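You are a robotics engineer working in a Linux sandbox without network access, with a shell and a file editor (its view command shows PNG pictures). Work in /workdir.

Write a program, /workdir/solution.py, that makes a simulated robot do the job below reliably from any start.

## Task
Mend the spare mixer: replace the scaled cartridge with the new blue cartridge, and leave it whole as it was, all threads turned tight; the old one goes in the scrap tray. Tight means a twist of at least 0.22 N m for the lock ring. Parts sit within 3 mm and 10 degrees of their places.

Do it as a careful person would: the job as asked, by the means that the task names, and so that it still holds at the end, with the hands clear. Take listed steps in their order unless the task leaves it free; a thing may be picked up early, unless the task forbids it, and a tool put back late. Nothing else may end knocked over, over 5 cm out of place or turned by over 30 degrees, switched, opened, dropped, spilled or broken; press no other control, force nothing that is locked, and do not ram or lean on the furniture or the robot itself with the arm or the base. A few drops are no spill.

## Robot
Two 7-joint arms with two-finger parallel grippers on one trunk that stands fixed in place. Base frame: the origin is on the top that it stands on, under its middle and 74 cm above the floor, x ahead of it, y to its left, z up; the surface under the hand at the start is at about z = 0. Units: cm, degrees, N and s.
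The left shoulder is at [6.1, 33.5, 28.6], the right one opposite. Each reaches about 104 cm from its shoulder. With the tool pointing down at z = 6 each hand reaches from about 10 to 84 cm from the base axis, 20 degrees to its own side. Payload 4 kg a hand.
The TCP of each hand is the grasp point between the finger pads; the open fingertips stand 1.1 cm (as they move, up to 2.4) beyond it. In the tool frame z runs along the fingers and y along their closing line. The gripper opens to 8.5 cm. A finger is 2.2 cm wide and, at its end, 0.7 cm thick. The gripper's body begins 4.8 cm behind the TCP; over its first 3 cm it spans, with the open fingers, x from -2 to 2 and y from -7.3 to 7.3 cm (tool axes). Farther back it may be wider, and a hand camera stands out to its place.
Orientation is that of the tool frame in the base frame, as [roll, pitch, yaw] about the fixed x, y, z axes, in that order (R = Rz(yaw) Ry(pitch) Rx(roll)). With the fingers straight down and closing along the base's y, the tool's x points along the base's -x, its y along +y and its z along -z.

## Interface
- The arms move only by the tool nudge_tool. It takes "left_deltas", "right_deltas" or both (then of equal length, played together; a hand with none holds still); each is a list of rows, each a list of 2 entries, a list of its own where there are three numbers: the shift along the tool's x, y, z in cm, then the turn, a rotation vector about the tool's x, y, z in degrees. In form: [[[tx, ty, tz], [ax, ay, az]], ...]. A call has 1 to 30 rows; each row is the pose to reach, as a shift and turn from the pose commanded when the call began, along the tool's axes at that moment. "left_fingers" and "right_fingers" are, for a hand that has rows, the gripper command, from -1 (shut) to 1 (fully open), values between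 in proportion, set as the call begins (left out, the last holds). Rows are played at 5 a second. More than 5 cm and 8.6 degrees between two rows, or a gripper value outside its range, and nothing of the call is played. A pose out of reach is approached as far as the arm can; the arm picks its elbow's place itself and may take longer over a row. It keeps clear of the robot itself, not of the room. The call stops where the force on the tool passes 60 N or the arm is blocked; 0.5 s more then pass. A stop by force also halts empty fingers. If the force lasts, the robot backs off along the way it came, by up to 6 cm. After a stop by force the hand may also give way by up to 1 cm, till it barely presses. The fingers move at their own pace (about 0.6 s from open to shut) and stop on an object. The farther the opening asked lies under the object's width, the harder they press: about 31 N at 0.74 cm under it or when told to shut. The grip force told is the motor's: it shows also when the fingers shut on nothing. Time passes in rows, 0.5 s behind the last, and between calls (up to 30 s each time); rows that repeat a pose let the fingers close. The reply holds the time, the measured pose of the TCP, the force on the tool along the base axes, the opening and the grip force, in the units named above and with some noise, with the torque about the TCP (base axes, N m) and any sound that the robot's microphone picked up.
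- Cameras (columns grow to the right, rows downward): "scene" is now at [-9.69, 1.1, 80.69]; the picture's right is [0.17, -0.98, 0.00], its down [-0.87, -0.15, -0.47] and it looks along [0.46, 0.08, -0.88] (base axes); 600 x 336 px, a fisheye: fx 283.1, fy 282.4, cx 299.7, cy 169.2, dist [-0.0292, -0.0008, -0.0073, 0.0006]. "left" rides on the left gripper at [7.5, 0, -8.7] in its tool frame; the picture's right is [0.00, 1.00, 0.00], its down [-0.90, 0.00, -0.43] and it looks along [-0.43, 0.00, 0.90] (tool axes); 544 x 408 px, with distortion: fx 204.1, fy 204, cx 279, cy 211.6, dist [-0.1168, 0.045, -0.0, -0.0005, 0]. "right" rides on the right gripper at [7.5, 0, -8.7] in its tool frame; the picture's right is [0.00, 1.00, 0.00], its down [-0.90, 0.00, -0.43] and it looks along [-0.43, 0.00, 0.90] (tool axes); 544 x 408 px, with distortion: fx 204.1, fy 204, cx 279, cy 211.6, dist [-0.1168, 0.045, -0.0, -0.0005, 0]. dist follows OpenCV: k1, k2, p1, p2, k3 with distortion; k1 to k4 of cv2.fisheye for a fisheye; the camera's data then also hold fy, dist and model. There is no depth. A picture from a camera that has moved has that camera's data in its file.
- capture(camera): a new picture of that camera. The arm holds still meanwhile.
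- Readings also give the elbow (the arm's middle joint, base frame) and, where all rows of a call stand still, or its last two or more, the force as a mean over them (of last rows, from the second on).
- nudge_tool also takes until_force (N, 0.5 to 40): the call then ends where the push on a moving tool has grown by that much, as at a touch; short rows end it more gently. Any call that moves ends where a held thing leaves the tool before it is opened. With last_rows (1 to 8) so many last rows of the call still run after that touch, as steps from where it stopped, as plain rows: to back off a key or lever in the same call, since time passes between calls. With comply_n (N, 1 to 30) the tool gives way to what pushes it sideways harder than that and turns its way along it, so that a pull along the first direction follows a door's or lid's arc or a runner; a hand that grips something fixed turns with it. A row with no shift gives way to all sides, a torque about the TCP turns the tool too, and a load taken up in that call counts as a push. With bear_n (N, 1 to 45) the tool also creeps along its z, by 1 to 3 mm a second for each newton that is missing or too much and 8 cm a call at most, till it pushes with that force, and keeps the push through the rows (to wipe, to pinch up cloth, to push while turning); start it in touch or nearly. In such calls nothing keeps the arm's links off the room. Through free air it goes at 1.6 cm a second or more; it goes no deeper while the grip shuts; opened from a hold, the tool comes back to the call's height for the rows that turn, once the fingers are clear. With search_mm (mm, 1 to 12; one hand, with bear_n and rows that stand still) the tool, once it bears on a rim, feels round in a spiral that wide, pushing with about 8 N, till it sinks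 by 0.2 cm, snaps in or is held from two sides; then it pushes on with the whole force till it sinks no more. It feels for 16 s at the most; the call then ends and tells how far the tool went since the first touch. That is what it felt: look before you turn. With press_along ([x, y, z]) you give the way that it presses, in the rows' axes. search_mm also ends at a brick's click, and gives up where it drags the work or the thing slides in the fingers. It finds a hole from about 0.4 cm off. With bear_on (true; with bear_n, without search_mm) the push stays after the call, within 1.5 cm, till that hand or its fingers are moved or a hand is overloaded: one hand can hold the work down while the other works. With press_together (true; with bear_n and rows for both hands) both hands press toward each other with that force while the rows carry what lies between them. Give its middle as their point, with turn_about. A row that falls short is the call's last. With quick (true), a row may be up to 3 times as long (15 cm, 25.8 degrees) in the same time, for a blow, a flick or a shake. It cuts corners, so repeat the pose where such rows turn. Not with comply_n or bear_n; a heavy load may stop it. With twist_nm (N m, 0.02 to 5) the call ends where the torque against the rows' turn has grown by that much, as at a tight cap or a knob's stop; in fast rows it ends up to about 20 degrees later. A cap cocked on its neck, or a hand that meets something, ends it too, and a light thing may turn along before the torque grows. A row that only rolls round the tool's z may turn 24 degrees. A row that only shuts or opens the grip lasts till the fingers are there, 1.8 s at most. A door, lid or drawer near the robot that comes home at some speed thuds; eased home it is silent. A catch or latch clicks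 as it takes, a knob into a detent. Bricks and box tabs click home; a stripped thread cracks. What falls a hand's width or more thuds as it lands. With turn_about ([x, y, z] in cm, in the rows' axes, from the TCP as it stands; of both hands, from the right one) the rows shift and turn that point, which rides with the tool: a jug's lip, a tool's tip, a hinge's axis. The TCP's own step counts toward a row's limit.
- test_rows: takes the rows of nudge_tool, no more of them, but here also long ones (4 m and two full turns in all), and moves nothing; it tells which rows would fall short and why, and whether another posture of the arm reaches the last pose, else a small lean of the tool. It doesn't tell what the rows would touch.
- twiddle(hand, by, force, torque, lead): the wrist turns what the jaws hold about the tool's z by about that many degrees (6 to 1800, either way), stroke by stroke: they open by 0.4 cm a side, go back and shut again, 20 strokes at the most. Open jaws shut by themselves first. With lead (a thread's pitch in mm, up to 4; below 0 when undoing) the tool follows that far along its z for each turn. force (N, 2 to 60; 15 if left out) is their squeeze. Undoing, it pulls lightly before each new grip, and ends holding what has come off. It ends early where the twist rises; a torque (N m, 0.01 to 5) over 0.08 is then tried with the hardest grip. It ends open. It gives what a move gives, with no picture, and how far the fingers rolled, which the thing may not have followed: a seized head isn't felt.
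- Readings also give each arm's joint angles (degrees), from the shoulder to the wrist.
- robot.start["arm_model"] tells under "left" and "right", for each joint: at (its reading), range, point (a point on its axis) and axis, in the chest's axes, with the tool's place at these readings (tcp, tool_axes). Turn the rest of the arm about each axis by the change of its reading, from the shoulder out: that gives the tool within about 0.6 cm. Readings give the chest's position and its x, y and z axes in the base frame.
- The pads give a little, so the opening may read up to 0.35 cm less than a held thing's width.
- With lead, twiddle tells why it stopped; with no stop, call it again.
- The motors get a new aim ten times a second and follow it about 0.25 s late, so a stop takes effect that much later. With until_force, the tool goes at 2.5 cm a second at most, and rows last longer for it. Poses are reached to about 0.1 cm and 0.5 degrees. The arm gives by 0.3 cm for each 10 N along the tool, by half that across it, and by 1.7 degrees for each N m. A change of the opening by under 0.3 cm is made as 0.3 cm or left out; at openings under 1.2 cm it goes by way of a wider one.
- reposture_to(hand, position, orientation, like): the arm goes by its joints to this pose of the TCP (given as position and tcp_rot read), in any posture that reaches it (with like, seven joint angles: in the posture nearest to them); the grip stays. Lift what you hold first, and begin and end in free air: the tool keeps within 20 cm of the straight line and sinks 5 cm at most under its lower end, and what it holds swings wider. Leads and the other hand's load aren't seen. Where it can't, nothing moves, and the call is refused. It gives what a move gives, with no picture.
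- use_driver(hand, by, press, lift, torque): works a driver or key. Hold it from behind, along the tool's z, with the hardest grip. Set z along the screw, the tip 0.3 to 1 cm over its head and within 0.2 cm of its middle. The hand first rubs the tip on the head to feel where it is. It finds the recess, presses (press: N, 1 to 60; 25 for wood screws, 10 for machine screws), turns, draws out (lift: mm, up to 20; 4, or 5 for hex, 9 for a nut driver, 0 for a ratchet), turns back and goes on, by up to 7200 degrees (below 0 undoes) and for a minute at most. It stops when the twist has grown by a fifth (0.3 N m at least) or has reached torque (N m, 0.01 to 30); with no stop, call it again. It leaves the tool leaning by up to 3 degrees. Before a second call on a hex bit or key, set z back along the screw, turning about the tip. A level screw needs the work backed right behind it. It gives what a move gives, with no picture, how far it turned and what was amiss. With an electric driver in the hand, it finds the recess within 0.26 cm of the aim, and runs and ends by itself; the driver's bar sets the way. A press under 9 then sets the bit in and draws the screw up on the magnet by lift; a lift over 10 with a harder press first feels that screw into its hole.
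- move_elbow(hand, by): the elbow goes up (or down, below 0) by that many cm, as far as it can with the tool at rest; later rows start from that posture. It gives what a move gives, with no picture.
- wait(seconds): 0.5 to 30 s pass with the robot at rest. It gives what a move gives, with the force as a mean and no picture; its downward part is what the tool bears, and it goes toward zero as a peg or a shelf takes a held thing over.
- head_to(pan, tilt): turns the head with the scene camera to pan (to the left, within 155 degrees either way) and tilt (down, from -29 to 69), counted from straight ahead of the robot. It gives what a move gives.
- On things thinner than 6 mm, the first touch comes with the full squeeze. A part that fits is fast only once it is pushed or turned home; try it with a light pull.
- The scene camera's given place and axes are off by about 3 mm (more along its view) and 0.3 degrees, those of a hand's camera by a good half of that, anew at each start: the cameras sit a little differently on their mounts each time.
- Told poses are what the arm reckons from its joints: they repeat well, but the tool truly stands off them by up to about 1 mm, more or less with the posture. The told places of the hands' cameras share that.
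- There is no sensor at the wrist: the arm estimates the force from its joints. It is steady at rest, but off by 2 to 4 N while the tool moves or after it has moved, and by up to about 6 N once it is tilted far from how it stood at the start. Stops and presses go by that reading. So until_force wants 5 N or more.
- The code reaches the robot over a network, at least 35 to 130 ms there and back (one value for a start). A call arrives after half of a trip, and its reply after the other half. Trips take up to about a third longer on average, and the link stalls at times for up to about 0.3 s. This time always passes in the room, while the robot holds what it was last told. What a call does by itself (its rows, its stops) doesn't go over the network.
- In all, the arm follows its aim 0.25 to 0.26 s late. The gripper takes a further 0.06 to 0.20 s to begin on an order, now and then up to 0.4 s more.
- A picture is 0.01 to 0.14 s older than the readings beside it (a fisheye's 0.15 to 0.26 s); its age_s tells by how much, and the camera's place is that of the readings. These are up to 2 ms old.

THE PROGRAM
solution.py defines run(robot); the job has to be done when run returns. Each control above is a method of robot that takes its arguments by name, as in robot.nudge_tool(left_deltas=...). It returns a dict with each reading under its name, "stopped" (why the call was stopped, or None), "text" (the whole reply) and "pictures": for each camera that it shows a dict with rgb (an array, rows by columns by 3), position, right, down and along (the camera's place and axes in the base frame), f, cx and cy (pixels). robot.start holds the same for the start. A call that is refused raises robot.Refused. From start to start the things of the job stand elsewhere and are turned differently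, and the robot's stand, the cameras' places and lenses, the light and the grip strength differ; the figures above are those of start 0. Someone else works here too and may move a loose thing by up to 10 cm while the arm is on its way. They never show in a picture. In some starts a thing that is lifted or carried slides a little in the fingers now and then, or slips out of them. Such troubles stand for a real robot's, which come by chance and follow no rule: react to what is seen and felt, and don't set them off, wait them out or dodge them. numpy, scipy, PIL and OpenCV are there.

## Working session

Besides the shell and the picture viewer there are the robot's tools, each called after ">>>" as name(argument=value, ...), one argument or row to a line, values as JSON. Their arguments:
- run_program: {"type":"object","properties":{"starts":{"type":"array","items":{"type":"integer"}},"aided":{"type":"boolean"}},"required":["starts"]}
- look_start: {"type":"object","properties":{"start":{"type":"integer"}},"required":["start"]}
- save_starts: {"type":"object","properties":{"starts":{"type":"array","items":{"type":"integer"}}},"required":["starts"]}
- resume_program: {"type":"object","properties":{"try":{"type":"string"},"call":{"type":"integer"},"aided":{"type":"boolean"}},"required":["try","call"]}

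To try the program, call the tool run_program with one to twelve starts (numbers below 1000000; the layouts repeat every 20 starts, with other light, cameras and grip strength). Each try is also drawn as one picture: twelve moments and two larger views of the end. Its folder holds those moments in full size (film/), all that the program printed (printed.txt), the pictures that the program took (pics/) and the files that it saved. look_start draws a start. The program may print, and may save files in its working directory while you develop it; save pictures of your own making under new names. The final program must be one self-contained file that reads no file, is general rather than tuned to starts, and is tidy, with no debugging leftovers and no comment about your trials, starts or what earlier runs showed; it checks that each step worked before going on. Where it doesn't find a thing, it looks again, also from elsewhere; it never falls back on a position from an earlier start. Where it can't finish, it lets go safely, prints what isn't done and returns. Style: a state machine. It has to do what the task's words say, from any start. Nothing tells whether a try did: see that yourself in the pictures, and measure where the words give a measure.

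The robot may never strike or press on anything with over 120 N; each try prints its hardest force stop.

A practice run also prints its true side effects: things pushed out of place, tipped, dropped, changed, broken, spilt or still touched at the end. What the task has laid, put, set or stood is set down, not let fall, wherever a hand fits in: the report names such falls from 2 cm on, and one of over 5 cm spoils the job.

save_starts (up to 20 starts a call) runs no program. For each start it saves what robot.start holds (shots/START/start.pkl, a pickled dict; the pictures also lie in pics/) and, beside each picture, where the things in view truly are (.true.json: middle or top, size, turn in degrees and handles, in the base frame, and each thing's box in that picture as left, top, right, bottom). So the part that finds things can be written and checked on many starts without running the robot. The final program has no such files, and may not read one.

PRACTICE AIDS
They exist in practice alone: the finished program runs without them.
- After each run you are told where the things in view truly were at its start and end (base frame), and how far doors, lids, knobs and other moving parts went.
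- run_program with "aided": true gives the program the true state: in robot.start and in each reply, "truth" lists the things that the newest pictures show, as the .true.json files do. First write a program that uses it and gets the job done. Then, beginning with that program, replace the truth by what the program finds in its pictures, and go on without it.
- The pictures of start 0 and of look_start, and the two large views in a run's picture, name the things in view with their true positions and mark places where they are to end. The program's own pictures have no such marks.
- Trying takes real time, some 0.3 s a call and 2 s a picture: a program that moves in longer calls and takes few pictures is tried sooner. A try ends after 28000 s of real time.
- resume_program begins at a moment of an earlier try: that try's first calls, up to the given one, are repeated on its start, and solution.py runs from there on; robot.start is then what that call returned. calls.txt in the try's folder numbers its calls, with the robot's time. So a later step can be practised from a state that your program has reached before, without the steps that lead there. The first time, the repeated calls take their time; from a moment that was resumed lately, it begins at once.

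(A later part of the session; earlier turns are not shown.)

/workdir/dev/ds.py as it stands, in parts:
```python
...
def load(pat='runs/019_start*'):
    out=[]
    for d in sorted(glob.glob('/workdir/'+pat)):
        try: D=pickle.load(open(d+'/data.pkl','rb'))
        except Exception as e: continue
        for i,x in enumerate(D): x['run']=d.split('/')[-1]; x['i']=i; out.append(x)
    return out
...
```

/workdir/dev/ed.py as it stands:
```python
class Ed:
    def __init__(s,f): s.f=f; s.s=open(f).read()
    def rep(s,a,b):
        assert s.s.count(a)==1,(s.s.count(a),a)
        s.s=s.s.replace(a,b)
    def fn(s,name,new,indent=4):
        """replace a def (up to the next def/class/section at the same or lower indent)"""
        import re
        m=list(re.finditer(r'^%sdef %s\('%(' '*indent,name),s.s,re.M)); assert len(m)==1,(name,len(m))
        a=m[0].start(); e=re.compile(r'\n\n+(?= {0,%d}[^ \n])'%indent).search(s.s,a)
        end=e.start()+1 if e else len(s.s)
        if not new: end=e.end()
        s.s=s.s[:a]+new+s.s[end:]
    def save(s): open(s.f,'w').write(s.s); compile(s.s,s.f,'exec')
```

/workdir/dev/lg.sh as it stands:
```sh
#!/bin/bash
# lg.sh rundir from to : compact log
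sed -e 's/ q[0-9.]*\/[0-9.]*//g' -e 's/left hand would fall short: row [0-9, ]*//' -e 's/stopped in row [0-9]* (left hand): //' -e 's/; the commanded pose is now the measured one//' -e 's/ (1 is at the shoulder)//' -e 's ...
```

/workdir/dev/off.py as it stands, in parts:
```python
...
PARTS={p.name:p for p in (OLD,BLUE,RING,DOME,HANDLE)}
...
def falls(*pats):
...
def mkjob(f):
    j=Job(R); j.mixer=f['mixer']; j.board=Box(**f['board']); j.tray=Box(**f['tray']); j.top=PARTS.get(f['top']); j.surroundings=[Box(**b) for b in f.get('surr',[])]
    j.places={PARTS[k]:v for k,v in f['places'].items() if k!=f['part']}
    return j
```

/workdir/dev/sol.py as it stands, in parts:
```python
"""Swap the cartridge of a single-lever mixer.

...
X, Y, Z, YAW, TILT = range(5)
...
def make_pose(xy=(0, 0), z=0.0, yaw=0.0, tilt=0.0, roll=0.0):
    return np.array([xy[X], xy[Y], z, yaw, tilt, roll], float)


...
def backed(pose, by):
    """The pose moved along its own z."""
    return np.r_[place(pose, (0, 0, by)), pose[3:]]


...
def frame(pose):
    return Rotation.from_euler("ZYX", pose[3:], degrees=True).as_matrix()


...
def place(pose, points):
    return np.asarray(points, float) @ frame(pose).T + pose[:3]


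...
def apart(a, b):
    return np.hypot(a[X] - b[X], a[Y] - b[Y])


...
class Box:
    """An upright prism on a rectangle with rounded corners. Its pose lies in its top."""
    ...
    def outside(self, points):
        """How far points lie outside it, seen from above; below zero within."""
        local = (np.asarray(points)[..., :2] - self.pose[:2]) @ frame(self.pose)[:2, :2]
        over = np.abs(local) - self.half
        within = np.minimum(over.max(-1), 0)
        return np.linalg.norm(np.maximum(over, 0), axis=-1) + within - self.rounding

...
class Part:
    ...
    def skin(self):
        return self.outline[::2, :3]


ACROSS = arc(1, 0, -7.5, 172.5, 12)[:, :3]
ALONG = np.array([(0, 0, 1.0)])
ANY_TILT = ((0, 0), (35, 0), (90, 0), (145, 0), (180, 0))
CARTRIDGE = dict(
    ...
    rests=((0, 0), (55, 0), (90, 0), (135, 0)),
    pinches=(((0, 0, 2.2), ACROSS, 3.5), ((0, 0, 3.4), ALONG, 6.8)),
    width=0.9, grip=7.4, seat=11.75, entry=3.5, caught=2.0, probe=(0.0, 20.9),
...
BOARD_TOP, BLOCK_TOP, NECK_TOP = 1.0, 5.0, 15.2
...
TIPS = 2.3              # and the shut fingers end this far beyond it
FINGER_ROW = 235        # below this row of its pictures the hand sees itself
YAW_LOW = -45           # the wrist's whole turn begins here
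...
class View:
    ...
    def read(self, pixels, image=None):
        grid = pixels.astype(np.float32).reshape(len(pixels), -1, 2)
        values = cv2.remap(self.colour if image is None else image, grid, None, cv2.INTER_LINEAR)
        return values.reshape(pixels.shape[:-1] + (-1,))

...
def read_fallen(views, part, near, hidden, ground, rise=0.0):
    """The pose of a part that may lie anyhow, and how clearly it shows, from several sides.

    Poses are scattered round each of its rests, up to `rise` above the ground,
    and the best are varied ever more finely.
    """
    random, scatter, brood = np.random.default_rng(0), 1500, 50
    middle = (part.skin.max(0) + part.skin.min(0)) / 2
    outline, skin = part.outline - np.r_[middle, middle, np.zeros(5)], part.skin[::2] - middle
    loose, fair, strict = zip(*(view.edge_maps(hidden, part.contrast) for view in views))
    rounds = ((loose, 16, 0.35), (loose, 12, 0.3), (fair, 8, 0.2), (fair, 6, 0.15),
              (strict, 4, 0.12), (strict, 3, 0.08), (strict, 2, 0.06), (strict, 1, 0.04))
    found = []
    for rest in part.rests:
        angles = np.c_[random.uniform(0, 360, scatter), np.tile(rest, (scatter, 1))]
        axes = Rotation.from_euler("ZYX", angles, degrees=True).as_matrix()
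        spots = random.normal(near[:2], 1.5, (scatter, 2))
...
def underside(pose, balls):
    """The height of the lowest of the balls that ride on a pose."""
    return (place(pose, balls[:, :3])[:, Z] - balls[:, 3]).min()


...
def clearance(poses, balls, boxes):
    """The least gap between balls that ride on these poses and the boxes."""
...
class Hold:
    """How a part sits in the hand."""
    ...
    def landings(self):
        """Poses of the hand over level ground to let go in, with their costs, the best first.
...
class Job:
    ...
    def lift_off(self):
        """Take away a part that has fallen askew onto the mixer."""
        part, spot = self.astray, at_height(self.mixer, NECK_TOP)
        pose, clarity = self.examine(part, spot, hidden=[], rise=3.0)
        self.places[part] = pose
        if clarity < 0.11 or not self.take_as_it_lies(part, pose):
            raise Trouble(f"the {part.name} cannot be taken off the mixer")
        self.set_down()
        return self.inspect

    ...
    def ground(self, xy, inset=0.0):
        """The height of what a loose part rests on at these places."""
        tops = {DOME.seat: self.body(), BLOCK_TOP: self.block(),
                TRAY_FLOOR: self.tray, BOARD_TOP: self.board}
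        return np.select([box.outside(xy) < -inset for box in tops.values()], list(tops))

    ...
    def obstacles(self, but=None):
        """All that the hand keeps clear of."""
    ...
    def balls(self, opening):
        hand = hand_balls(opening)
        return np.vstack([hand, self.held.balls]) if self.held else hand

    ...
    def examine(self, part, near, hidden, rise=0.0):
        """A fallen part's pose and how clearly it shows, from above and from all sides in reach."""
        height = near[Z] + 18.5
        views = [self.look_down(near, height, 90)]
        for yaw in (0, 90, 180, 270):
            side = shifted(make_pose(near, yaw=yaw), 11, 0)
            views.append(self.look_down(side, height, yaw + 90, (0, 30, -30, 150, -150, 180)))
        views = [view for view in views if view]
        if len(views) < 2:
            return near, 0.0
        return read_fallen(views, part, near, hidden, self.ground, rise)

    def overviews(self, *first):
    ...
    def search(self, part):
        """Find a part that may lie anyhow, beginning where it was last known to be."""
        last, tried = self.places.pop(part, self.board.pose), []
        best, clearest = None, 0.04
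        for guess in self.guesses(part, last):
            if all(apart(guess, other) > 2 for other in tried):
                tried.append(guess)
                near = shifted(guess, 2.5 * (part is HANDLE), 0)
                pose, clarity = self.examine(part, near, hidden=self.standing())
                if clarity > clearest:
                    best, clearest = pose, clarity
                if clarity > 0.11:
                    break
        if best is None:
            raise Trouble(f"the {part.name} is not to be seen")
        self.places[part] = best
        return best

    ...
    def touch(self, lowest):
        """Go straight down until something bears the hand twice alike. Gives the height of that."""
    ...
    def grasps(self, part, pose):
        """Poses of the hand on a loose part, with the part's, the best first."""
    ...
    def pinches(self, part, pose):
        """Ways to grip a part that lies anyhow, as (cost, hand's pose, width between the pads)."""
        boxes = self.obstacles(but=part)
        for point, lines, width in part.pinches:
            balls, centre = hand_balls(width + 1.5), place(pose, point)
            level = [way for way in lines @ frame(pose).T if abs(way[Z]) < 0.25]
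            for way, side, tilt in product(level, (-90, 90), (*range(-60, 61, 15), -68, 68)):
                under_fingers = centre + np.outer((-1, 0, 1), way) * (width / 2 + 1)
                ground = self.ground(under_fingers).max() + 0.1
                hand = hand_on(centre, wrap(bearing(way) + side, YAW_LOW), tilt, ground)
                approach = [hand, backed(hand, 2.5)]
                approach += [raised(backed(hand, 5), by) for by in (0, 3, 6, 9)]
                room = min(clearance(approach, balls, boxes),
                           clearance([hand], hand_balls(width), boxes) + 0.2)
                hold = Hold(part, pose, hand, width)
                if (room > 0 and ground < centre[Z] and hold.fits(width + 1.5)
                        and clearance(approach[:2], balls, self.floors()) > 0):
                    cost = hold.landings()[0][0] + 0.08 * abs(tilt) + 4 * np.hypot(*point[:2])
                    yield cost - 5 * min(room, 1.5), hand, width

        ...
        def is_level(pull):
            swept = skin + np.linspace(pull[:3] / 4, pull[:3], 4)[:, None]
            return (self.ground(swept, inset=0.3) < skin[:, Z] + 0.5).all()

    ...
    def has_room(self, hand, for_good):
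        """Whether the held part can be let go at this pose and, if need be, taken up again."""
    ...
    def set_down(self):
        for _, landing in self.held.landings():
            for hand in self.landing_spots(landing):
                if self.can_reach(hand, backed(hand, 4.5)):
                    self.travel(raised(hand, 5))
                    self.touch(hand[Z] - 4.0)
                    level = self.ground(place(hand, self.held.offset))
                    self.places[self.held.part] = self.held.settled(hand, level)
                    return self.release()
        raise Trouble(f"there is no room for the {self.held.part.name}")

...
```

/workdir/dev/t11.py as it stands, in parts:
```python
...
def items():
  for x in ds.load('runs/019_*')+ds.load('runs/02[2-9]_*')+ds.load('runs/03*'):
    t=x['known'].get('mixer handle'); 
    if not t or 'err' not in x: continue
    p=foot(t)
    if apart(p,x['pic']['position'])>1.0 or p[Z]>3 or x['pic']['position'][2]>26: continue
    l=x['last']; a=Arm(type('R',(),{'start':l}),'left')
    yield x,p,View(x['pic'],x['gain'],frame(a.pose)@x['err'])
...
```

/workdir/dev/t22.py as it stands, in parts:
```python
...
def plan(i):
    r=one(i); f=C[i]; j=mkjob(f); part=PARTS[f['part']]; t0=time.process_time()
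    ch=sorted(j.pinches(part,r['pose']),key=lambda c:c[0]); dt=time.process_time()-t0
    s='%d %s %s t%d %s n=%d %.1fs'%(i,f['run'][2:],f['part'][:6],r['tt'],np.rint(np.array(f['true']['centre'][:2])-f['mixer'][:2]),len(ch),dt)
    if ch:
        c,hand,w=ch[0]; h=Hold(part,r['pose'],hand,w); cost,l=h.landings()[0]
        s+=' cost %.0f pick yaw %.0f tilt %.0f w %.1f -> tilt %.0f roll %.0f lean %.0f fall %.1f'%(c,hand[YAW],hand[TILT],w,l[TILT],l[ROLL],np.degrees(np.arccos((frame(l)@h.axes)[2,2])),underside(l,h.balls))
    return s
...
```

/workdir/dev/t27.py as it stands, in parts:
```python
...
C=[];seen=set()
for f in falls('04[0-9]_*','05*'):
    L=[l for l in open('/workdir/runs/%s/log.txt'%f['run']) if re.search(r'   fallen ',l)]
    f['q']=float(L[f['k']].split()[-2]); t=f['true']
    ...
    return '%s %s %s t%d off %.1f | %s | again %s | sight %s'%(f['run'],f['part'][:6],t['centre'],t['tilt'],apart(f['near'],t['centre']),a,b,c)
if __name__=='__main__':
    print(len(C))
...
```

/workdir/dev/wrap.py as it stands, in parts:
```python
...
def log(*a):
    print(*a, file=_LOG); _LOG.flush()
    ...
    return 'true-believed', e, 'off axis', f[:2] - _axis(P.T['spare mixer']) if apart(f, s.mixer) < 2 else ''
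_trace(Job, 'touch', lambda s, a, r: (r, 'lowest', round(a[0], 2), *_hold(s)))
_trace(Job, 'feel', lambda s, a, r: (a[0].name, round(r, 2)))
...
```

```bash
cd /workdir/dev; cat > e28.py <<'EOF'
from ed import Ed
e=Ed('sol.py')
R=e.rep
R("""        return self.outline[::2, :3]
""","""        return self.outline[::2, :3]

    @property
    def middle(self):
        return (self.skin.max(0) + self.skin.min(0)) / 2
""")
R("""    random, scatter, brood = np.random.default_rng(0), 1500, 50
    middle = (part.skin.max(0) + part.skin.min(0)) / 2
""","""    random, scatter, brood, middle = np.random.default_rng(0), 1500, 50, part.middle
""")
R("""        return read_fallen(views, part, near, hidden, self.ground, rise)
""","""        pose, clarity = read_fallen(views, part, near, hidden, self.ground, rise)
        if clarity > CLEAR:
            return pose, clarity
        again = read_fallen(views, part, place(pose, part.middle), hidden, self.ground, rise)
        return again if again[1] > clarity else (pose, clarity)
""")
R("if clarity < 0.11 or not","if clarity < CLEAR or not")
R("                if clarity > 0.11:\n","                if clarity > CLEAR:\n")
R("best, clearest = None, 0.04","best, clearest = None, FAINT")
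R("""FINGER_ROW = 235 ""","""FAINT, CLEAR = 0.04, 0.11       # how clearly a fallen part shows: at the least, and for certain
FINGER_ROW = 235 """)
R("self.touch(hand[Z] - 4.0)\n                    level","self.touch(lowest=0.0)\n                    level")
R("pinches=(((0, 0, 2.2), ACROSS, 3.5), ((0, 0, 3.4), ALONG, 6.8)),",
  "pinches=(((0, 0, 2.2), ACROSS, 3.5), ((0, 0, 3.4), ALONG, 6.8), ((0, 0, 4.9), ACROSS, 2.5)),")
R("""                    cost = hold.landings()[0][0] + 0.08 * abs(tilt) + 4 * np.hypot(*point[:2])
""","""                    off_best = np.linalg.norm(np.subtract(point, part.pinches[0][0]))
                    cost = hold.landings()[0][0] + 0.08 * abs(tilt) + 4 * off_best
""")
e.save()
EOF
python3 e28.py; sed -i "s/_trace(Job, 'touch', lambda s, a, r: (r, 'lowest', round(a\[0\], 2), \*_hold(s)))/_trace(Job, 'touch', lambda s, a, r: (r, 'lowest', round(a[0], 2) if a else 0.0, *_hold(s)))/" wrap.py; grep -n "'touch'" wrap.py
export OMP_NUM_THREADS=1 OPENBLAS_NUM_THREADS=1; cat > t28.py <<'EOF'
from off import *
from multiprocessing import Pool
import re
C=[]
for f in falls('04[0-9]_*','05*'):
    L=[l for l in open('/workdir/runs/%s/log.txt'%f['run']) if re.search(r'   fallen ',l)]
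    l=L[f['k']]; f['q']=float(l.split()[-2]); f['pose']=np.array(re.search(r'\[(.*?)\]',l[l.index('fallen'):])[1].split(),float)
    if 'cartridge' in f['part'] and f['q']>0.11 and (not C or apart(C[-1]['pose'],f['pose'])>0.7): C.append(f)
def one(i):
    f=C[i]; j=mkjob(f); part=PARTS[f['part']]; pose=f['pose']
    ch=sorted(j.pinches(part,pose),key=lambda c:c[0]); s='%s %s t%d %s'%(f['run'][:3]+f['run'][9:],f['part'][:4],f['true']['tilt'],np.rint(np.array(f['true']['centre'])-f['mixer'][:3]))
    for w in (3.5,6.8,2.5):
        c=[c for c in ch if c[2]==w]
        if c:
            h=Hold(part,pose,c[0][1],w); l=h.landings()[0][1]
            s+=' | %.1f c%.0f t%.0f>%.0f lean%.0f f%.1f'%(w,c[0][0],c[0][1][TILT],l[TILT],np.degrees(np.arccos((frame(l)@h.axes)[2,2])),underside(l,h.balls))
    return s
if __name__=='__main__':
    with Pool(2) as p:
        for s in p.imap(one,range(len(C))): print(s,flush=True)
EOF
timeout 560 python3 t28.py
```

```text
73:_trace(Job, 'touch', lambda s, a, r: (r, 'lowest', round(a[0], 2) if a else 0.0, *_hold(s)))
04012 scal t0 [ 3. -9.  4.] | 3.5 c5 t-30>60 lean90 f0.0 | 2.5 c16 t-30>60 lean90 f0.0
04014 scal t90 [ 8. -9.  3.] | 3.5 c4 t0>-1 lean90 f0.0
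04014 scal t0 [-10.   2.   4.] | 3.5 c4 t0>-0 lean0 f0.0 | 2.5 c15 t0>-0 lean0 f0.0
04014 scal t90 [-12.   2.   3.] | 3.5 c-0 t0>2 lean90 f0.0 | 6.8 c13 t0>0 lean92 f0.0 | 2.5 c10 t0>2 lean90 f0.0
04015 scal t0 [ 2. -8.  4.] | 3.5 c11 t-30>63 lean90 f0.0 | 2.5 c18 t60>-33 lean90 f0.0
0407 scal t90 [ 8. -9.  3.] | 3.5 c6 t0>2 lean90 f0.0 | 6.8 c16 t-30>60 lean90 f0.0 | 2.5 c14 t0>2 lean90 f0.0
0407 scal t0 [-11.  15.   4.] | 3.5 c4 t0>-1 lean0 f0.0 | 2.5 c15 t0>-1 lean0 f0.0
0407 blue t0 [-1. 27.  4.] | 3.5 c4 t0>-1 lean0 f0.0 | 2.5 c15 t0>-1 lean0 f0.0
0421 scal t83 [  1. -10.   3.] | 3.5 c4 t-15>-24 lean90 f0.0 | 2.5 c11 t0>-9 lean90 f0.0
0449 scal t57 [-0.  2. 17.] | 3.5 c8 t0>25 lean90 f0.0 | 2.5 c13 t0>25 lean90 f0.0
0449 scal t90 [  5. -17.   3.] | 3.5 c4 t0>2 lean90 f0.0 | 2.5 c12 t0>2 lean90 f0.0
04610 scal t0 [ 1. -2. 19.] | 3.5 c5 t0>-2 lean0 f0.0 | 2.5 c15 t0>-2 lean0 f0.0
04715 scal t90 [ 1. -9.  3.] | 6.8 c8 t-15>0 lean90 f0.0
04715 scal t90 [ 5. 23.  3.] | 3.5 c-0 t0>-0 lean90 f0.0 | 6.8 c5 t0>0 lean90 f0.0 | 2.5 c20 t-15>-15 lean90 f0.0
04715 blue t0 [ 2. 21.  4.] | 3.5 c6 t0>-1 lean0 f0.0 | 2.5 c16 t0>1 lean0 f0.0
04718 scal t90 [  2. -10.   3.]
04718 scal t90 [  1. -10.   3.]
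0473 scal t90 [ -1. -10.   3.] | 3.5 c7 t0>1 lean90 f0.0 | 6.8 c12 t0>0 lean89 f0.0
0473 blue t0 [-4. 17.  4.] | 3.5 c10 t-30>-31 lean1 f0.0 | 2.5 c18 t-15>-14 lean1 f0.0
0474 scal t66 [  2. -14.   4.] | 2.5 c16 t0>28 lean90 f0.0
0476 scal t90 [  2. -10.   3.]
0476 scal t90 [ 0. -9.  3.]
0476 scal t90 [ 3. -9.  3.]
0476 scal t90 [ 5. -9.  3.]
0476 scal t90 [ 3. -9.  3.]
0476 scal t90 [ 5. -9.  3.]
0476 scal t90 [ 3. -9.  3.]
0476 scal t90 [ 5. -9.  3.]
0476 scal t90 [ 3. -9.  3.]
0476 scal t90 [ 5. -9.  3.]
0476 scal t90 [ 2. -9.  3.]
0476 scal t90 [ 5. -9.  3.]
0476 scal t90 [  3. -10.   3.]
0476 scal t90 [  5. -10.   3.]
0476 scal t90 [  8. -10.   3.] | 6.8 c8 t0>0 lean89 f0.0
0476 scal t90 [-10.  -4.   3.] | 3.5 c2 t0>-0 lean90 f0.0 | 6.8 c5 t0>0 lean90 f0.0 | 2.5 c16 t0>0 lean90 f0.0
0476 scal t90 [-10.  -4.   3.] | 3.5 c-0 t0>0 lean90 f0.0 | 6.8 c6 t0>0 lean90 f0.0 | 2.5 c14 t0>0 lean90 f0.0
0476 blue t90 [-8. 21.  3.] | 3.5 c10 t-30>60 lean0 f0.0 | 6.8 c104 t0>0 lean90 f0.0 | 2.5 c20 t-15>75 lean0 f0.0
051110 scal t90 [10. -6.  3.] | 3.5 c5 t15>16 lean90 f0.0 | 2.5 c15 t0>1 lean90 f0.0
052120 blue t0 [ 4. 18.  6.] | 3.5 c8 t15>15 lean1 f0.0 | 2.5 c16 t0>-1 lean0 f0.0
052120 blue t0 [ 4. 24.  4.] | 3.5 c5 t0>1 lean1 f0.0 | 2.5 c15 t0>-1 lean0 f0.0
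052125 scal t90 [14. -2.  2.]
052128 scal t0 [ 5. -9.  4.] | 3.5 c5 t-30>61 lean90 f0.0 | 2.5 c16 t-30>60 lean90 f0.0
052132 scal t61 [ 5. -8.  4.] | 3.5 c3 t-15>16 lean90 f0.0 | 2.5 c23 t60>29 lean90 f0.0
052132 blue t0 [-2. 29.  4.] | 3.5 c4 t0>0 lean0 f0.0 | 2.5 c15 t0>0 lean0 f0.0
```

```bash
cd /workdir/dev; for r in 047_start6 047_start18; do echo $r; n=$(./lg.sh $r 1 999 | grep -n "put_away: the scaled" | cut -d: -f1); ./lg.sh $r $((n-1)) $((n+9)) 150; done; python3 - <<'EOF'
import re
for r in ('047_start6','047_start18'):
    L=open('/workdir/runs/%s/log.txt'%r).read()
    m=re.search(r'put_away: the scaled.*?INSPECT call (\d+) t ([\d.]+)',L,re.S)
    print(r,m.groups(),[l.strip() for l in open('/workdir/runs/%s/calls.txt'%r) if abs(float(l.split()[1])-float(m[2]))<0.15])
EOF
```

```text
047_start6
 !! INHAND 516.7 scaled cartridge [ 7.43 -1.75 19.15] tilt 90 [32.4, -11.7, 2.6] op 1.88
 ## put_away: the scaled cartridge has slipped
RECOVER call 304 t 518.3 None
INSPECT call 307 t 522.5 None
 look_into_mixer [30.09 -1.42 0. 90.32 0. 0. ] None err [-0.01 0.05] 0.3 tilt 0
SCRAP call 310 t 524.5 None
RETRIEVE call 313 t 527.2 None
 fallen scaled cartridge [ 29.31 -10.22 2.85 44.32 83.28 71.94] 0.229 3.9
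 search scaled cartridge [ 29.31 -10.22 2.85 44.32 83.28 71.94] TRUE [[32.4, -11.7, 2.6], 62.0, 90]
 touch 6.82 lowest 3.02
 !! MOVED 580.0 lock ring [26.7, -13.3, 1.9] 70.0 -> [26.4, -13.4, 1.9] 73.0 0
047_start18
 !! MOVED 578.5 scrap tray [36.4, -24.3, 2.3] -84.0 -> [36.5, -24.7, 2.3] -83.0 0
 ## put_away: the scaled cartridge has slipped
RECOVER call 375 t 580.1 None
INSPECT call 378 t 584.1 None
 look_into_mixer [29.98 -6.51 0. 90.54 0. 0. ] None err [-0.12 -0.04] 0.5 tilt 0
SCRAP call 381 t 586.0 None
RETRIEVE call 384 t 588.6 None
 fallen scaled cartridge [ 30.03 -13.32 2.66 18.86 86.42 76.1 ] 0.228 4.1
 search scaled cartridge [ 30.03 -13.32 2.66 18.86 86.42 76.1 ] TRUE [[32.1, -16.2, 2.6], 34.0, 90]
 touch 6.98 lowest 2.88
 !! MOVED 645.4 lock ring [27.8, -17.4, 1.9] 91.0 -> [26.9, -17.8, 1.9] 90.0 0
047_start6 ('307', '522.5') ['307 522.5 s nudge_tool']
047_start18 ('378', '584.1') ['378 584.1 s nudge_tool', '379 584.2 s test_rows']
```

```bash
cd /workdir/dev; cat > res2.py <<'EOF'
# res2.py RUN 'part name' [k] : dev build for resuming at the k-th fall of that part, with the job's knowledge restored
import sys,pickle,re
run,part=sys.argv[1:3]; k=int(sys.argv[3]) if len(sys.argv)>3 else 0
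d=[f for f in pickle.load(open('/workdir/runs/%s/falls.pkl'%run,'rb')) if f['part']==part][k]
D=pickle.load(open('/workdir/runs/%s/data.pkl'%run,'rb'))[-1]
N={'handle':'HANDLE','dome cover':'DOME','lock ring':'RING','blue cartridge':'BLUE','scaled cartridge':'OLD',None:'None'}
def box(b): return "Box(np.array(%s), %s, %s, %s)"%([float(x) for x in b['pose']],tuple(float(x) for x in b['half']),b['rounding'],b['depth'])
src='''
LIMIT = 900
def prepare(job):
    job.board, job.tray, job.surroundings = %s, %s, [%s]
    job.mixer, job.top, job.astray = np.array(%s), %s, %s
    job.gain, job.camera_error = np.array(%s), np.array(%s)
    job.places = {%s}
    job.places[job.astray] = make_pose(%s, 1.0)
    job.find_work = job.inspect
    job.take_off = job.unscrew = job.put_on = job.leave
'''%(box(d['board']),box(d['tray']),', '.join(box(b) for b in d['surr']),d['mixer'].tolist(),N[d['top']],N[part],D['gain'].tolist(),D['err'].tolist(),
     ', '.join('%s: np.array(%s)'%(N[n],p.tolist()) for n,p in d['places'].items()), d['near'][:2].tolist())
open('/workdir/solution.py','w').write(open('sol.py').read()+open('wrap.py').read()+src)
EOF
python3 res2.py 047_start6 'scaled cartridge'
```

```text
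(no output)
```

>>> resume_program(
  try="047_start6",
  call=307,
  aided=true,
)

```text
start 6: the program ran to its end; ended at 677 s after 93 calls; force stops 0; side effects: mixer lever was dropped, not set down; mixer ring was dropped, not set down; mixer worn was dropped, not set down; picture: runs/053_start6/film.png
truly, at the start (base frame, cm): blue cartridge middle [28.0, 23.4, 4.4], turned 165.0 degrees; dome cover middle [30.1, -1.5, 15.3], turned -90.0 degrees; mixer handle middle [30.1, 1.9, 18.5], turned -90.0 degrees; mixer scrap top [34.6, -19.5, 1.4], turned -90.0 degrees; mixer leaflet middle [55.7, -32.7, 13.3], turned -87.0 degrees; scrap tray middle [34.6, -19.5, 2.3], turned -90.0 degrees; spare mixer middle [30.1, 3.4, 8.1], turned -90.0 degrees; tidy parts board middle [54.1, -14.0, 78.7], turned -90.0 degrees; mixer parts board middle [28.6, 1.0, 0.5], turned -90.0 degrees; tidy tray middle [51.6, -14.0, 78.2], turned -90.0 degrees; sponge cradle middle [48.1, -34.0, 79.1], turned -95.0 degrees
truly, at the end (base frame, cm): blue cartridge middle [27.9, 23.5, 4.4], turned 165.0 degrees; lock ring middle [27.4, -13.3, 1.9], turned 107.0 degrees; dome cover middle [36.9, 22.0, 2.5], turned -89.0 degrees; mixer handle middle [20.8, -16.4, 1.9], turned 145.0 degrees; scaled cartridge middle [35.1, -20.7, 3.0], turned 0.0 degrees; mixer scrap top [34.9, -20.1, 1.4], turned -90.0 degrees; spare mixer middle [30.1, 3.4, 8.1], turned -90.0 degrees; mixer parts board middle [28.6, 1.0, 0.5], turned -90.0 degrees; mixer leaflet middle [55.7, -32.7, 13.3], turned -87.0 degrees; scrap tray middle [34.9, -20.1, 2.3], turned -90.0 degrees
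Not done: blue cartridge, lock ring, dome cover, handle not in place.
```

```bash
cd /workdir/dev; ./lg.sh 053_start6 1 40 170; python3 res2.py 047_start18 'scaled cartridge'
```

```text
INSPECT call 0 t 522.7 None
 look_into_mixer [30.05 -1.41 0. 89.54 0. 0. ] None err [-0.05 0.06] -0.5 tilt 0
SCRAP call 3 t 524.7 None
RETRIEVE call 6 t 527.4 None
 fallen scaled cartridge [30.33 -8.63 2.89 32.25 87.47 75.3 ] 0.235 4.1
 search scaled cartridge [30.33 -8.63 2.89 32.25 87.47 75.3 ] TRUE [[32.9, -10.9, 2.7], 48.0, 90]
 touch 6.88 lowest 2.98
 !! MOVED 582.3 scaled cartridge [33.0, -10.9, 2.7] 48.0 -> [37.8, -11.3, 2.6] 48.0 90
 !! MOVED 584.1 scaled cartridge [37.8, -11.3, 2.6] 48.0 -> [37.7, -11.0, 2.6] 48.0 90
 drag scaled cartridge [ 36.61 -9.85 11.19 119.8 0. -0.2 ] believed [35.33 -8.63 2.89 32.25 87.47 75.3 ] TRUE [[37.7, -11.0, 2.6], 48.0, 90]
INSPECT call 37 t 584.1 None
 look_into_mixer [30.07 -1.43 0. 89.82 0. 0. ] None err [-0.03 0.04] -0.2 tilt 0
SCRAP call 40 t 587.1 None
RETRIEVE call 43 t 589.9 None
 fallen scaled cartridge [35.16 -8.72 2.88 46.21 79.2 89.74] 0.287 3.9
 search scaled cartridge [35.16 -8.72 2.88 46.21 79.2 89.74] TRUE [[37.7, -11.0, 2.6], 48.0, 90]
 grab scaled cartridge [ 36.74 -10.24 4.3 136.5 0.2 0.1 ] [ 2.22 0. -1.39] 3.44
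 touch 4.67 lowest 0.0 true-believed [ 3.53 -3.52 -0.42 -178.93 10.9 ] off axis 
 release [ 34.94 -19.33 9.2 89.7 0.1 -0.1 ]
INSPECT call 78 t 660.0 None
 look_into_mixer [30.07 -1.43 0. 90.54 0. 0. ] None err [-0.03 0.04] 0.5 tilt 0
SCRAP call 82 t 664.4 None
INSPECT call 85 t 667.1 None
 look_into_mixer [30.07 -1.43 0. 89.64 0. 0. ] None err [-0.03 0.04] -0.4 tilt 0
LEAVE call 88 t 670.0 None
 ## Not done: blue cartridge, lock ring, dome cover, handle not in place.
END 93 676.6 [('blue cartridge', [27.9, 23.5, 4.4], 165.0, 0), ('dome cover', [36.9, 22.0, 2.5], -89.0, 0), ('mixer handle', [20.8, -16.4, 1.9], 145.0, 19), ('spare mixer
```

>>> resume_program(
  try="047_start18",
  call=378,
  aided=true,
)

```text
start 18: the program ran to its end; ended at 1116 s after 900 calls; force stops 0; side effects: mixer lever was dropped, not set down; mixer worn was dropped, not set down; mixer ring was dropped, not set down; picture: runs/054_start18/film.png
truly, at the start (base frame, cm): blue cartridge middle [25.2, 15.7, 4.4], turned -150.0 degrees; dome cover middle [30.1, -6.5, 15.3], turned -90.0 degrees; mixer handle middle [30.1, -3.1, 18.5], turned -90.0 degrees; mixer scrap top [34.6, -24.5, 1.4], turned -90.0 degrees; scrap tray middle [34.6, -24.5, 2.3], turned -90.0 degrees; mixer leaflet middle [55.3, -38.5, 13.3], turned -85.0 degrees; spare mixer middle [30.1, -1.6, 8.1], turned -90.0 degrees; mixer parts board middle [28.6, -4.0, 0.5], turned -90.0 degrees; tidy parts board middle [54.1, -19.0, 78.7], turned -90.0 degrees; tidy tray middle [51.6, -19.0, 78.2], turned -90.0 degrees
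truly, at the end (base frame, cm): blue cartridge middle [25.2, 15.7, 4.4], turned -150.0 degrees; lock ring middle [27.7, -17.6, 1.9], turned 89.0 degrees; dome cover middle [20.0, -17.6, 2.5], turned -28.0 degrees; mixer handle middle [17.8, 3.5, 1.9], turned 71.0 degrees; scaled cartridge middle [23.1, -27.0, 2.6], turned -1.0 degrees; mixer scrap top [39.5, -32.5, 1.3], turned -81.0 degrees; scrap tray middle [39.5, -32.7, 2.2], turned -81.0 degrees; mixer leaflet middle [55.3, -38.5, 13.3], turned -85.0 degrees; spare mixer middle [30.1, -1.7, 8.1], turned -90.0 degrees; mixer parts board middle [28.6, -4.0, 0.5], turned -90.0 degrees
an_follow([*self.route(goal, self.arm.opening), *further, way_out])
           ~~~~~~~~~~~~~~~~~~~^^^^^^^^^^^^^^^^^^^^^^^^^^^^^^^^^^^^^^^^^^^^^^^^^^^^^^^^^^
  File "solution.py", line 746, in can_follow
    return "every row is in reach" in self.robot.test_rows(**{f"{self.side}_deltas": rows})
                                      ~~~~~~~~~~~~~~~~~~~~^^^^^^^^^^^^^^^^^^^^^^^^^^^^^^^^^
  File "solution.py", line 1604, in g
    if s.n > globals().get('LIMIT', 900): raise RuntimeError('call limit')
                                          ^^^^^^^^^^^^^^^^^^^^^^^^^^^^^^^^
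RuntimeError: call limit
```

```bash
cd /workdir/dev; ./lg.sh 054_start18 1 200 170 | grep -v -E "^INSPECT|look_into|^SCRAP|^RETRIEVE|^ *\(\+" | head -50
```

```text
 fallen scaled cartridge [ 29.95 -13.35 2.67 217.19 82.24 -86.28] 0.222 4.1
 search scaled cartridge [ 29.95 -13.35 2.67 217.19 82.24 -86.28] TRUE [[32.1, -16.2, 2.6], 34.0, 90]
 touch 6.88 lowest 2.74
 !! MOVED 645.5 scaled cartridge [32.2, -16.3, 2.6] 34.0 -> [35.7, -22.7, 2.6] 34.0 90
 !! MOVED 645.5 scrap tray [36.5, -24.7, 2.3] -83.0 -> [39.0, -31.1, 2.3] -78.0 0
 !! MOVED 647.7 scaled cartridge [35.7, -22.7, 2.6] 34.0 -> [36.6, -24.1, 2.6] 34.0 90
 !! MOVED 647.7 scrap tray [39.0, -31.1, 2.3] -78.0 -> [39.5, -32.6, 2.2] -80.0 9
 drag scaled cartridge [ 35.46 -22.48 11.22 150.3 -0.2 0. ] believed [ 34.45 -21.15 2.67 217.19 82.24 -86.28] TRUE [[36.6, -24.0, 2.6], 34.0, 90]
 unreachable (row 5: joint 4 at its end; short by 2.8 cm and 39.0 degrees; no clear posture reaches 
 fallen scaled cartridge [ 34.54 -21.23 2.62 215.18 68.56 -88.02] 0.279 4.0
 search scaled cartridge [ 34.54 -21.23 2.62 215.18 68.56 -88.02] TRUE [[36.6, -24.0, 2.6], 34.0, 90]
 grab scaled cartridge [ 35.75 -23.04 4.09 123.1 0.2 0.1 ] [ 2.21 0. -1.44] 3.47
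 touch 4.1 lowest 0.0 true-believed [ 3.57 -3.47 -0.22 -0.91 21.33] off axis 
 release [ 22.9 -26.03 8.55 90. -0.9 -0.1 ]
 unreachable (row 3: the arm would meet the robot's body; short by 8.5 cm and 40.0 degrees; no clear posture reaches the last 
 fallen scaled cartridge [ 22.85 -23.74 2.7 5.04 84.11 95.65] 0.243 3.4
 search scaled cartridge [ 22.85 -23.74 2.7 5.04 84.11 95.65] TRUE [[23.1, -27.2, 2.6], 0.0, 90]
 grab scaled cartridge [ 22.83 -25.98 4.11 269.3 -0.1 0.1 ] [-2.23 -0. -1.4 ] 3.43
 touch 4.12 lowest 0.0 true-believed [ 3.52 -3.53 -0.15 178.88 5.97] off axis 
 release [ 22.86 -25.81 8.62 269.4 -0.5 0.1 ]
 straighten [105.0, 31.9, 77.9, 86.3, -31.5, 86.9, -116.6] -> [52.2, 18.3, -9.2, 84.2, 3.0, 77.9, -1.8] 10.1 []
 unreachable (row 1: joint 4 at its end; short by 3.1 cm and 0.0 degrees; another posture of the arm re
 fallen scaled cartridge [ 22.64 -28.44 2.54 165.69 63.12 78.58] 0.033 4.4
 fallen scaled cartridge [ 22.82 -23.64 2.67 182.84 82.96 -86.7 ] 0.271 4.1
 search scaled cartridge [ 22.82 -23.64 2.67 182.84 82.96 -86.7 ] TRUE [[23.0, -27.1, 2.6], -1.0, 90]
 grab scaled cartridge [ 22.78 -25.86 4.09 269.7 0.1 -0.1 ] [-2.21 -0. -1.38] 3.47
 touch 4.07 lowest 0.0 true-believed [ 3.62 -3.52 -0.24 -1.88 7.13] off axis 
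 release [ 22.92 -25.84 8.68 270.2 0.2 0. ]
 unreachable (row 1: joint 4 at its end; short by 3.4 cm and 0.0 degrees; another posture of the arm re
 fallen scaled cartridge [ 22.65 -23.56 3.07 27.34 75.07 115.77] 0.132 3.8
 search scaled cartridge [ 22.65 -23.56 3.07 27.34 75.07 115.77] TRUE [[23.1, -27.2, 2.6], 1.0, 90]
 grab scaled cartridge [ 22.78 -25.79 4.18 272.3 0.4 -0.3 ] [-2.24 0.01 -1.12] 3.43
 !! INHAND 932.6 scaled cartridge [-0. 0.02 0. ] tilt 83 [23.1, -27.4, 7.8] op 3.43
 touch 4.4 lowest 0.0 true-believed [ 3.45 -4.12 -0.58 172.35 6.52] off axis 
 !! MOVED 940.4 scaled cartridge [23.0, -27.3, 3.0] -8.0 -> [22.1, -27.4, 2.7] -1.0 90
 release [ 22.84 -25.26 8.84 270. -6.5 0. ]
 unreachable (row 1: joint 4 at its end; short by 3.1 cm and 0.0 degrees; another posture of the arm re
 fallen scaled cartridge [ 21.95 -23.94 2.65 -4.16 69.59 87.61] 0.269 4.0
 search scaled cartridge [ 21.95 -23.94 2.65 -4.16 69.59 87.61] TRUE [[22.1, -27.4, 2.7], -1.0, 90]
 grab scaled cartridge [ 21.93 -26.05 4.03 268.1 0.1 0.2 ] [-2.16 0. -1.4 ] 3.67
 touch 4.04 lowest 0.0 true-believed [ 3.49 -3.49 -0.1 -179.27 20.59] off axis 
 release [ 22.83 -25.84 8.55 269.5 0.9 0.2 ]
 unreachable (row 1: joint 4 at its end; short by 3.1 cm and 0.0 degrees; another posture of the arm re
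 fallen scaled cartridge [ 22.86 -23.58 3.14 120.22 77.92 -155.12] 0.095 3.8
 fallen scaled cartridge [ 23.02 -23.65 2.64 -9.72 82.96 80.85] 0.257 3.8
 search scaled cartridge [ 23.02 -23.65 2.64 -9.72 82.96 80.85] TRUE [[23.2, -27.1, 2.7], -1.0, 90]
 grab scaled cartridge [ 23. -25.87 4.12 269.5 0. 0. ] [-2.22 0.01 -1.46] 3.4
 touch 4.15 lowest 0.0 true-believed [ 3.61 -3.51 -0.22 -178.4 7.95] off axis 
 release [ 22.8 -25.97 8.63 269.5 0.9 0. ]
 unreachable (row 1: joint 4 at its end; short by 3.5 cm and 0.0 degrees; another posture of the arm re
```

```bash
cd /workdir/dev; cat > e29.py <<'EOF'
from ed import Ed
e=Ed('sol.py')
R=e.rep
R('''    """The least gap between balls that ride on these poses and the boxes."""''','''    """The least gap between balls that ride on these poses and the boxes; below zero within."""''')
R("""    return (np.linalg.norm(np.maximum(gaps, 0), axis=1) - balls[:, 3]).min()
""","""    within = np.minimum(gaps.max(1), 0)
    return (np.linalg.norm(np.maximum(gaps, 0), axis=1) + within - balls[:, 3]).min()
""")
R("""        def is_level(pull):
            swept = skin + np.linspace(pull[:3] / 4, pull[:3], 4)[:, None]
            return (self.ground(swept, inset=0.3) < skin[:, Z] + 0.5).all()
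""","""        def is_free(pull):
            solid = [*boxes, self.board] + [self.tray] * int(self.tray.outside(crown) > 0)
            return clearance(np.linspace(pose + pull / 4, pose + pull, 4), balls, solid) > -0.5
""")
R("filter(is_level, pulls)","filter(is_free, pulls)")
e.fn('has_room','''    def has_room(self, hand, for_good):
        """Whether the held part can be let go at this pose and, if need be, taken up again."""
        part, boxes = self.held.part, self.obstacles()
        room = clearance([hand, backed(hand, 4.5)], self.balls(self.held.width + 2), boxes)
        if for_good:
            return room > 0.2
        settled = self.held.settled(hand, BOARD_TOP)
        points = np.vstack([place(hand, self.held.balls[:, :3]), place(settled, part.skin)])
        return (room > 1.5 and self.board.outside(points).max() < -1.5
                and all(box.outside(points).min() > 2 for box in boxes)
                and bool(self.grasps(part, settled)))
''')
e.save()
EOF
python3 e29.py; python3 res2.py 047_start18 'scaled cartridge'
```

```text
(no output)
```

>>> resume_program(
  try="047_start18",
  call=378,
  aided=true,
)

```text
start 18: the program ran to its end; ended at 732 s after 94 calls; force stops 0; side effects: mixer lever was dropped, not set down; mixer worn was dropped, not set down; mixer ring was dropped, not set down; picture: runs/055_start18/film.png
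truly, at the start (base frame, cm): blue cartridge middle [25.2, 15.7, 4.4], turned -150.0 degrees; dome cover middle [30.1, -6.5, 15.3], turned -90.0 degrees; mixer handle middle [30.1, -3.1, 18.5], turned -90.0 degrees; mixer scrap top [34.6, -24.5, 1.4], turned -90.0 degrees; scrap tray middle [34.6, -24.5, 2.3], turned -90.0 degrees; mixer leaflet middle [55.3, -38.5, 13.3], turned -85.0 degrees; spare mixer middle [30.1, -1.6, 8.1], turned -90.0 degrees; mixer parts board middle [28.6, -4.0, 0.5], turned -90.0 degrees; tidy parts board middle [54.1, -19.0, 78.7], turned -90.0 degrees; tidy tray middle [51.6, -19.0, 78.2], turned -90.0 degrees
truly, at the end (base frame, cm): blue cartridge middle [25.2, 15.7, 4.4], turned -150.0 degrees; lock ring middle [27.8, -17.4, 1.9], turned 91.0 degrees; dome cover middle [20.0, -17.6, 2.5], turned -28.0 degrees; mixer handle middle [17.8, 3.5, 1.9], turned 71.0 degrees; scaled cartridge middle [37.0, -26.1, 3.0], turned 0.0 degrees; mixer scrap top [36.8, -25.5, 1.4], turned -85.0 degrees; spare mixer middle [30.1, -1.7, 8.1], turned -90.0 degrees; mixer parts board middle [28.6, -4.0, 0.5], turned -90.0 degrees; mixer leaflet middle [55.3, -38.5, 13.3], turned -85.0 degrees; scrap tray middle [36.8, -25.5, 2.3], turned -85.0 degrees
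Not done: blue cartridge, lock ring, dome cover, handle not in place.
```

```bash
cd /workdir/dev; cat > e30.py <<'EOF'
from ed import Ed
e=Ed('sol.py')
e.fn('has_room','''    def has_room(self, hand, for_good):
        """Whether the held part can be let go at this pose and, if need be, taken up again."""
        part, boxes = self.held.part, self.obstacles()
        way, balls = [hand, backed(hand, 4.5)], self.balls(self.held.width + 2)
        if for_good:
            return clearance(way, balls, boxes) > 0.2
        settled = self.held.settled(hand, BOARD_TOP)
        points = np.vstack([place(hand, self.held.balls[:, :3]), place(settled, part.skin)])
        return (self.board.outside(points).max() < -1.5
                and all(box.outside(points).min() > 2 for box in boxes)
                and clearance(way, balls, boxes) > 1.5 and bool(self.grasps(part, settled)))
''')
e.save()
EOF
python3 e30.py; cp sol.py sol_v7.py; cp sol.py ../solution.py
```

```text
(no output)
```

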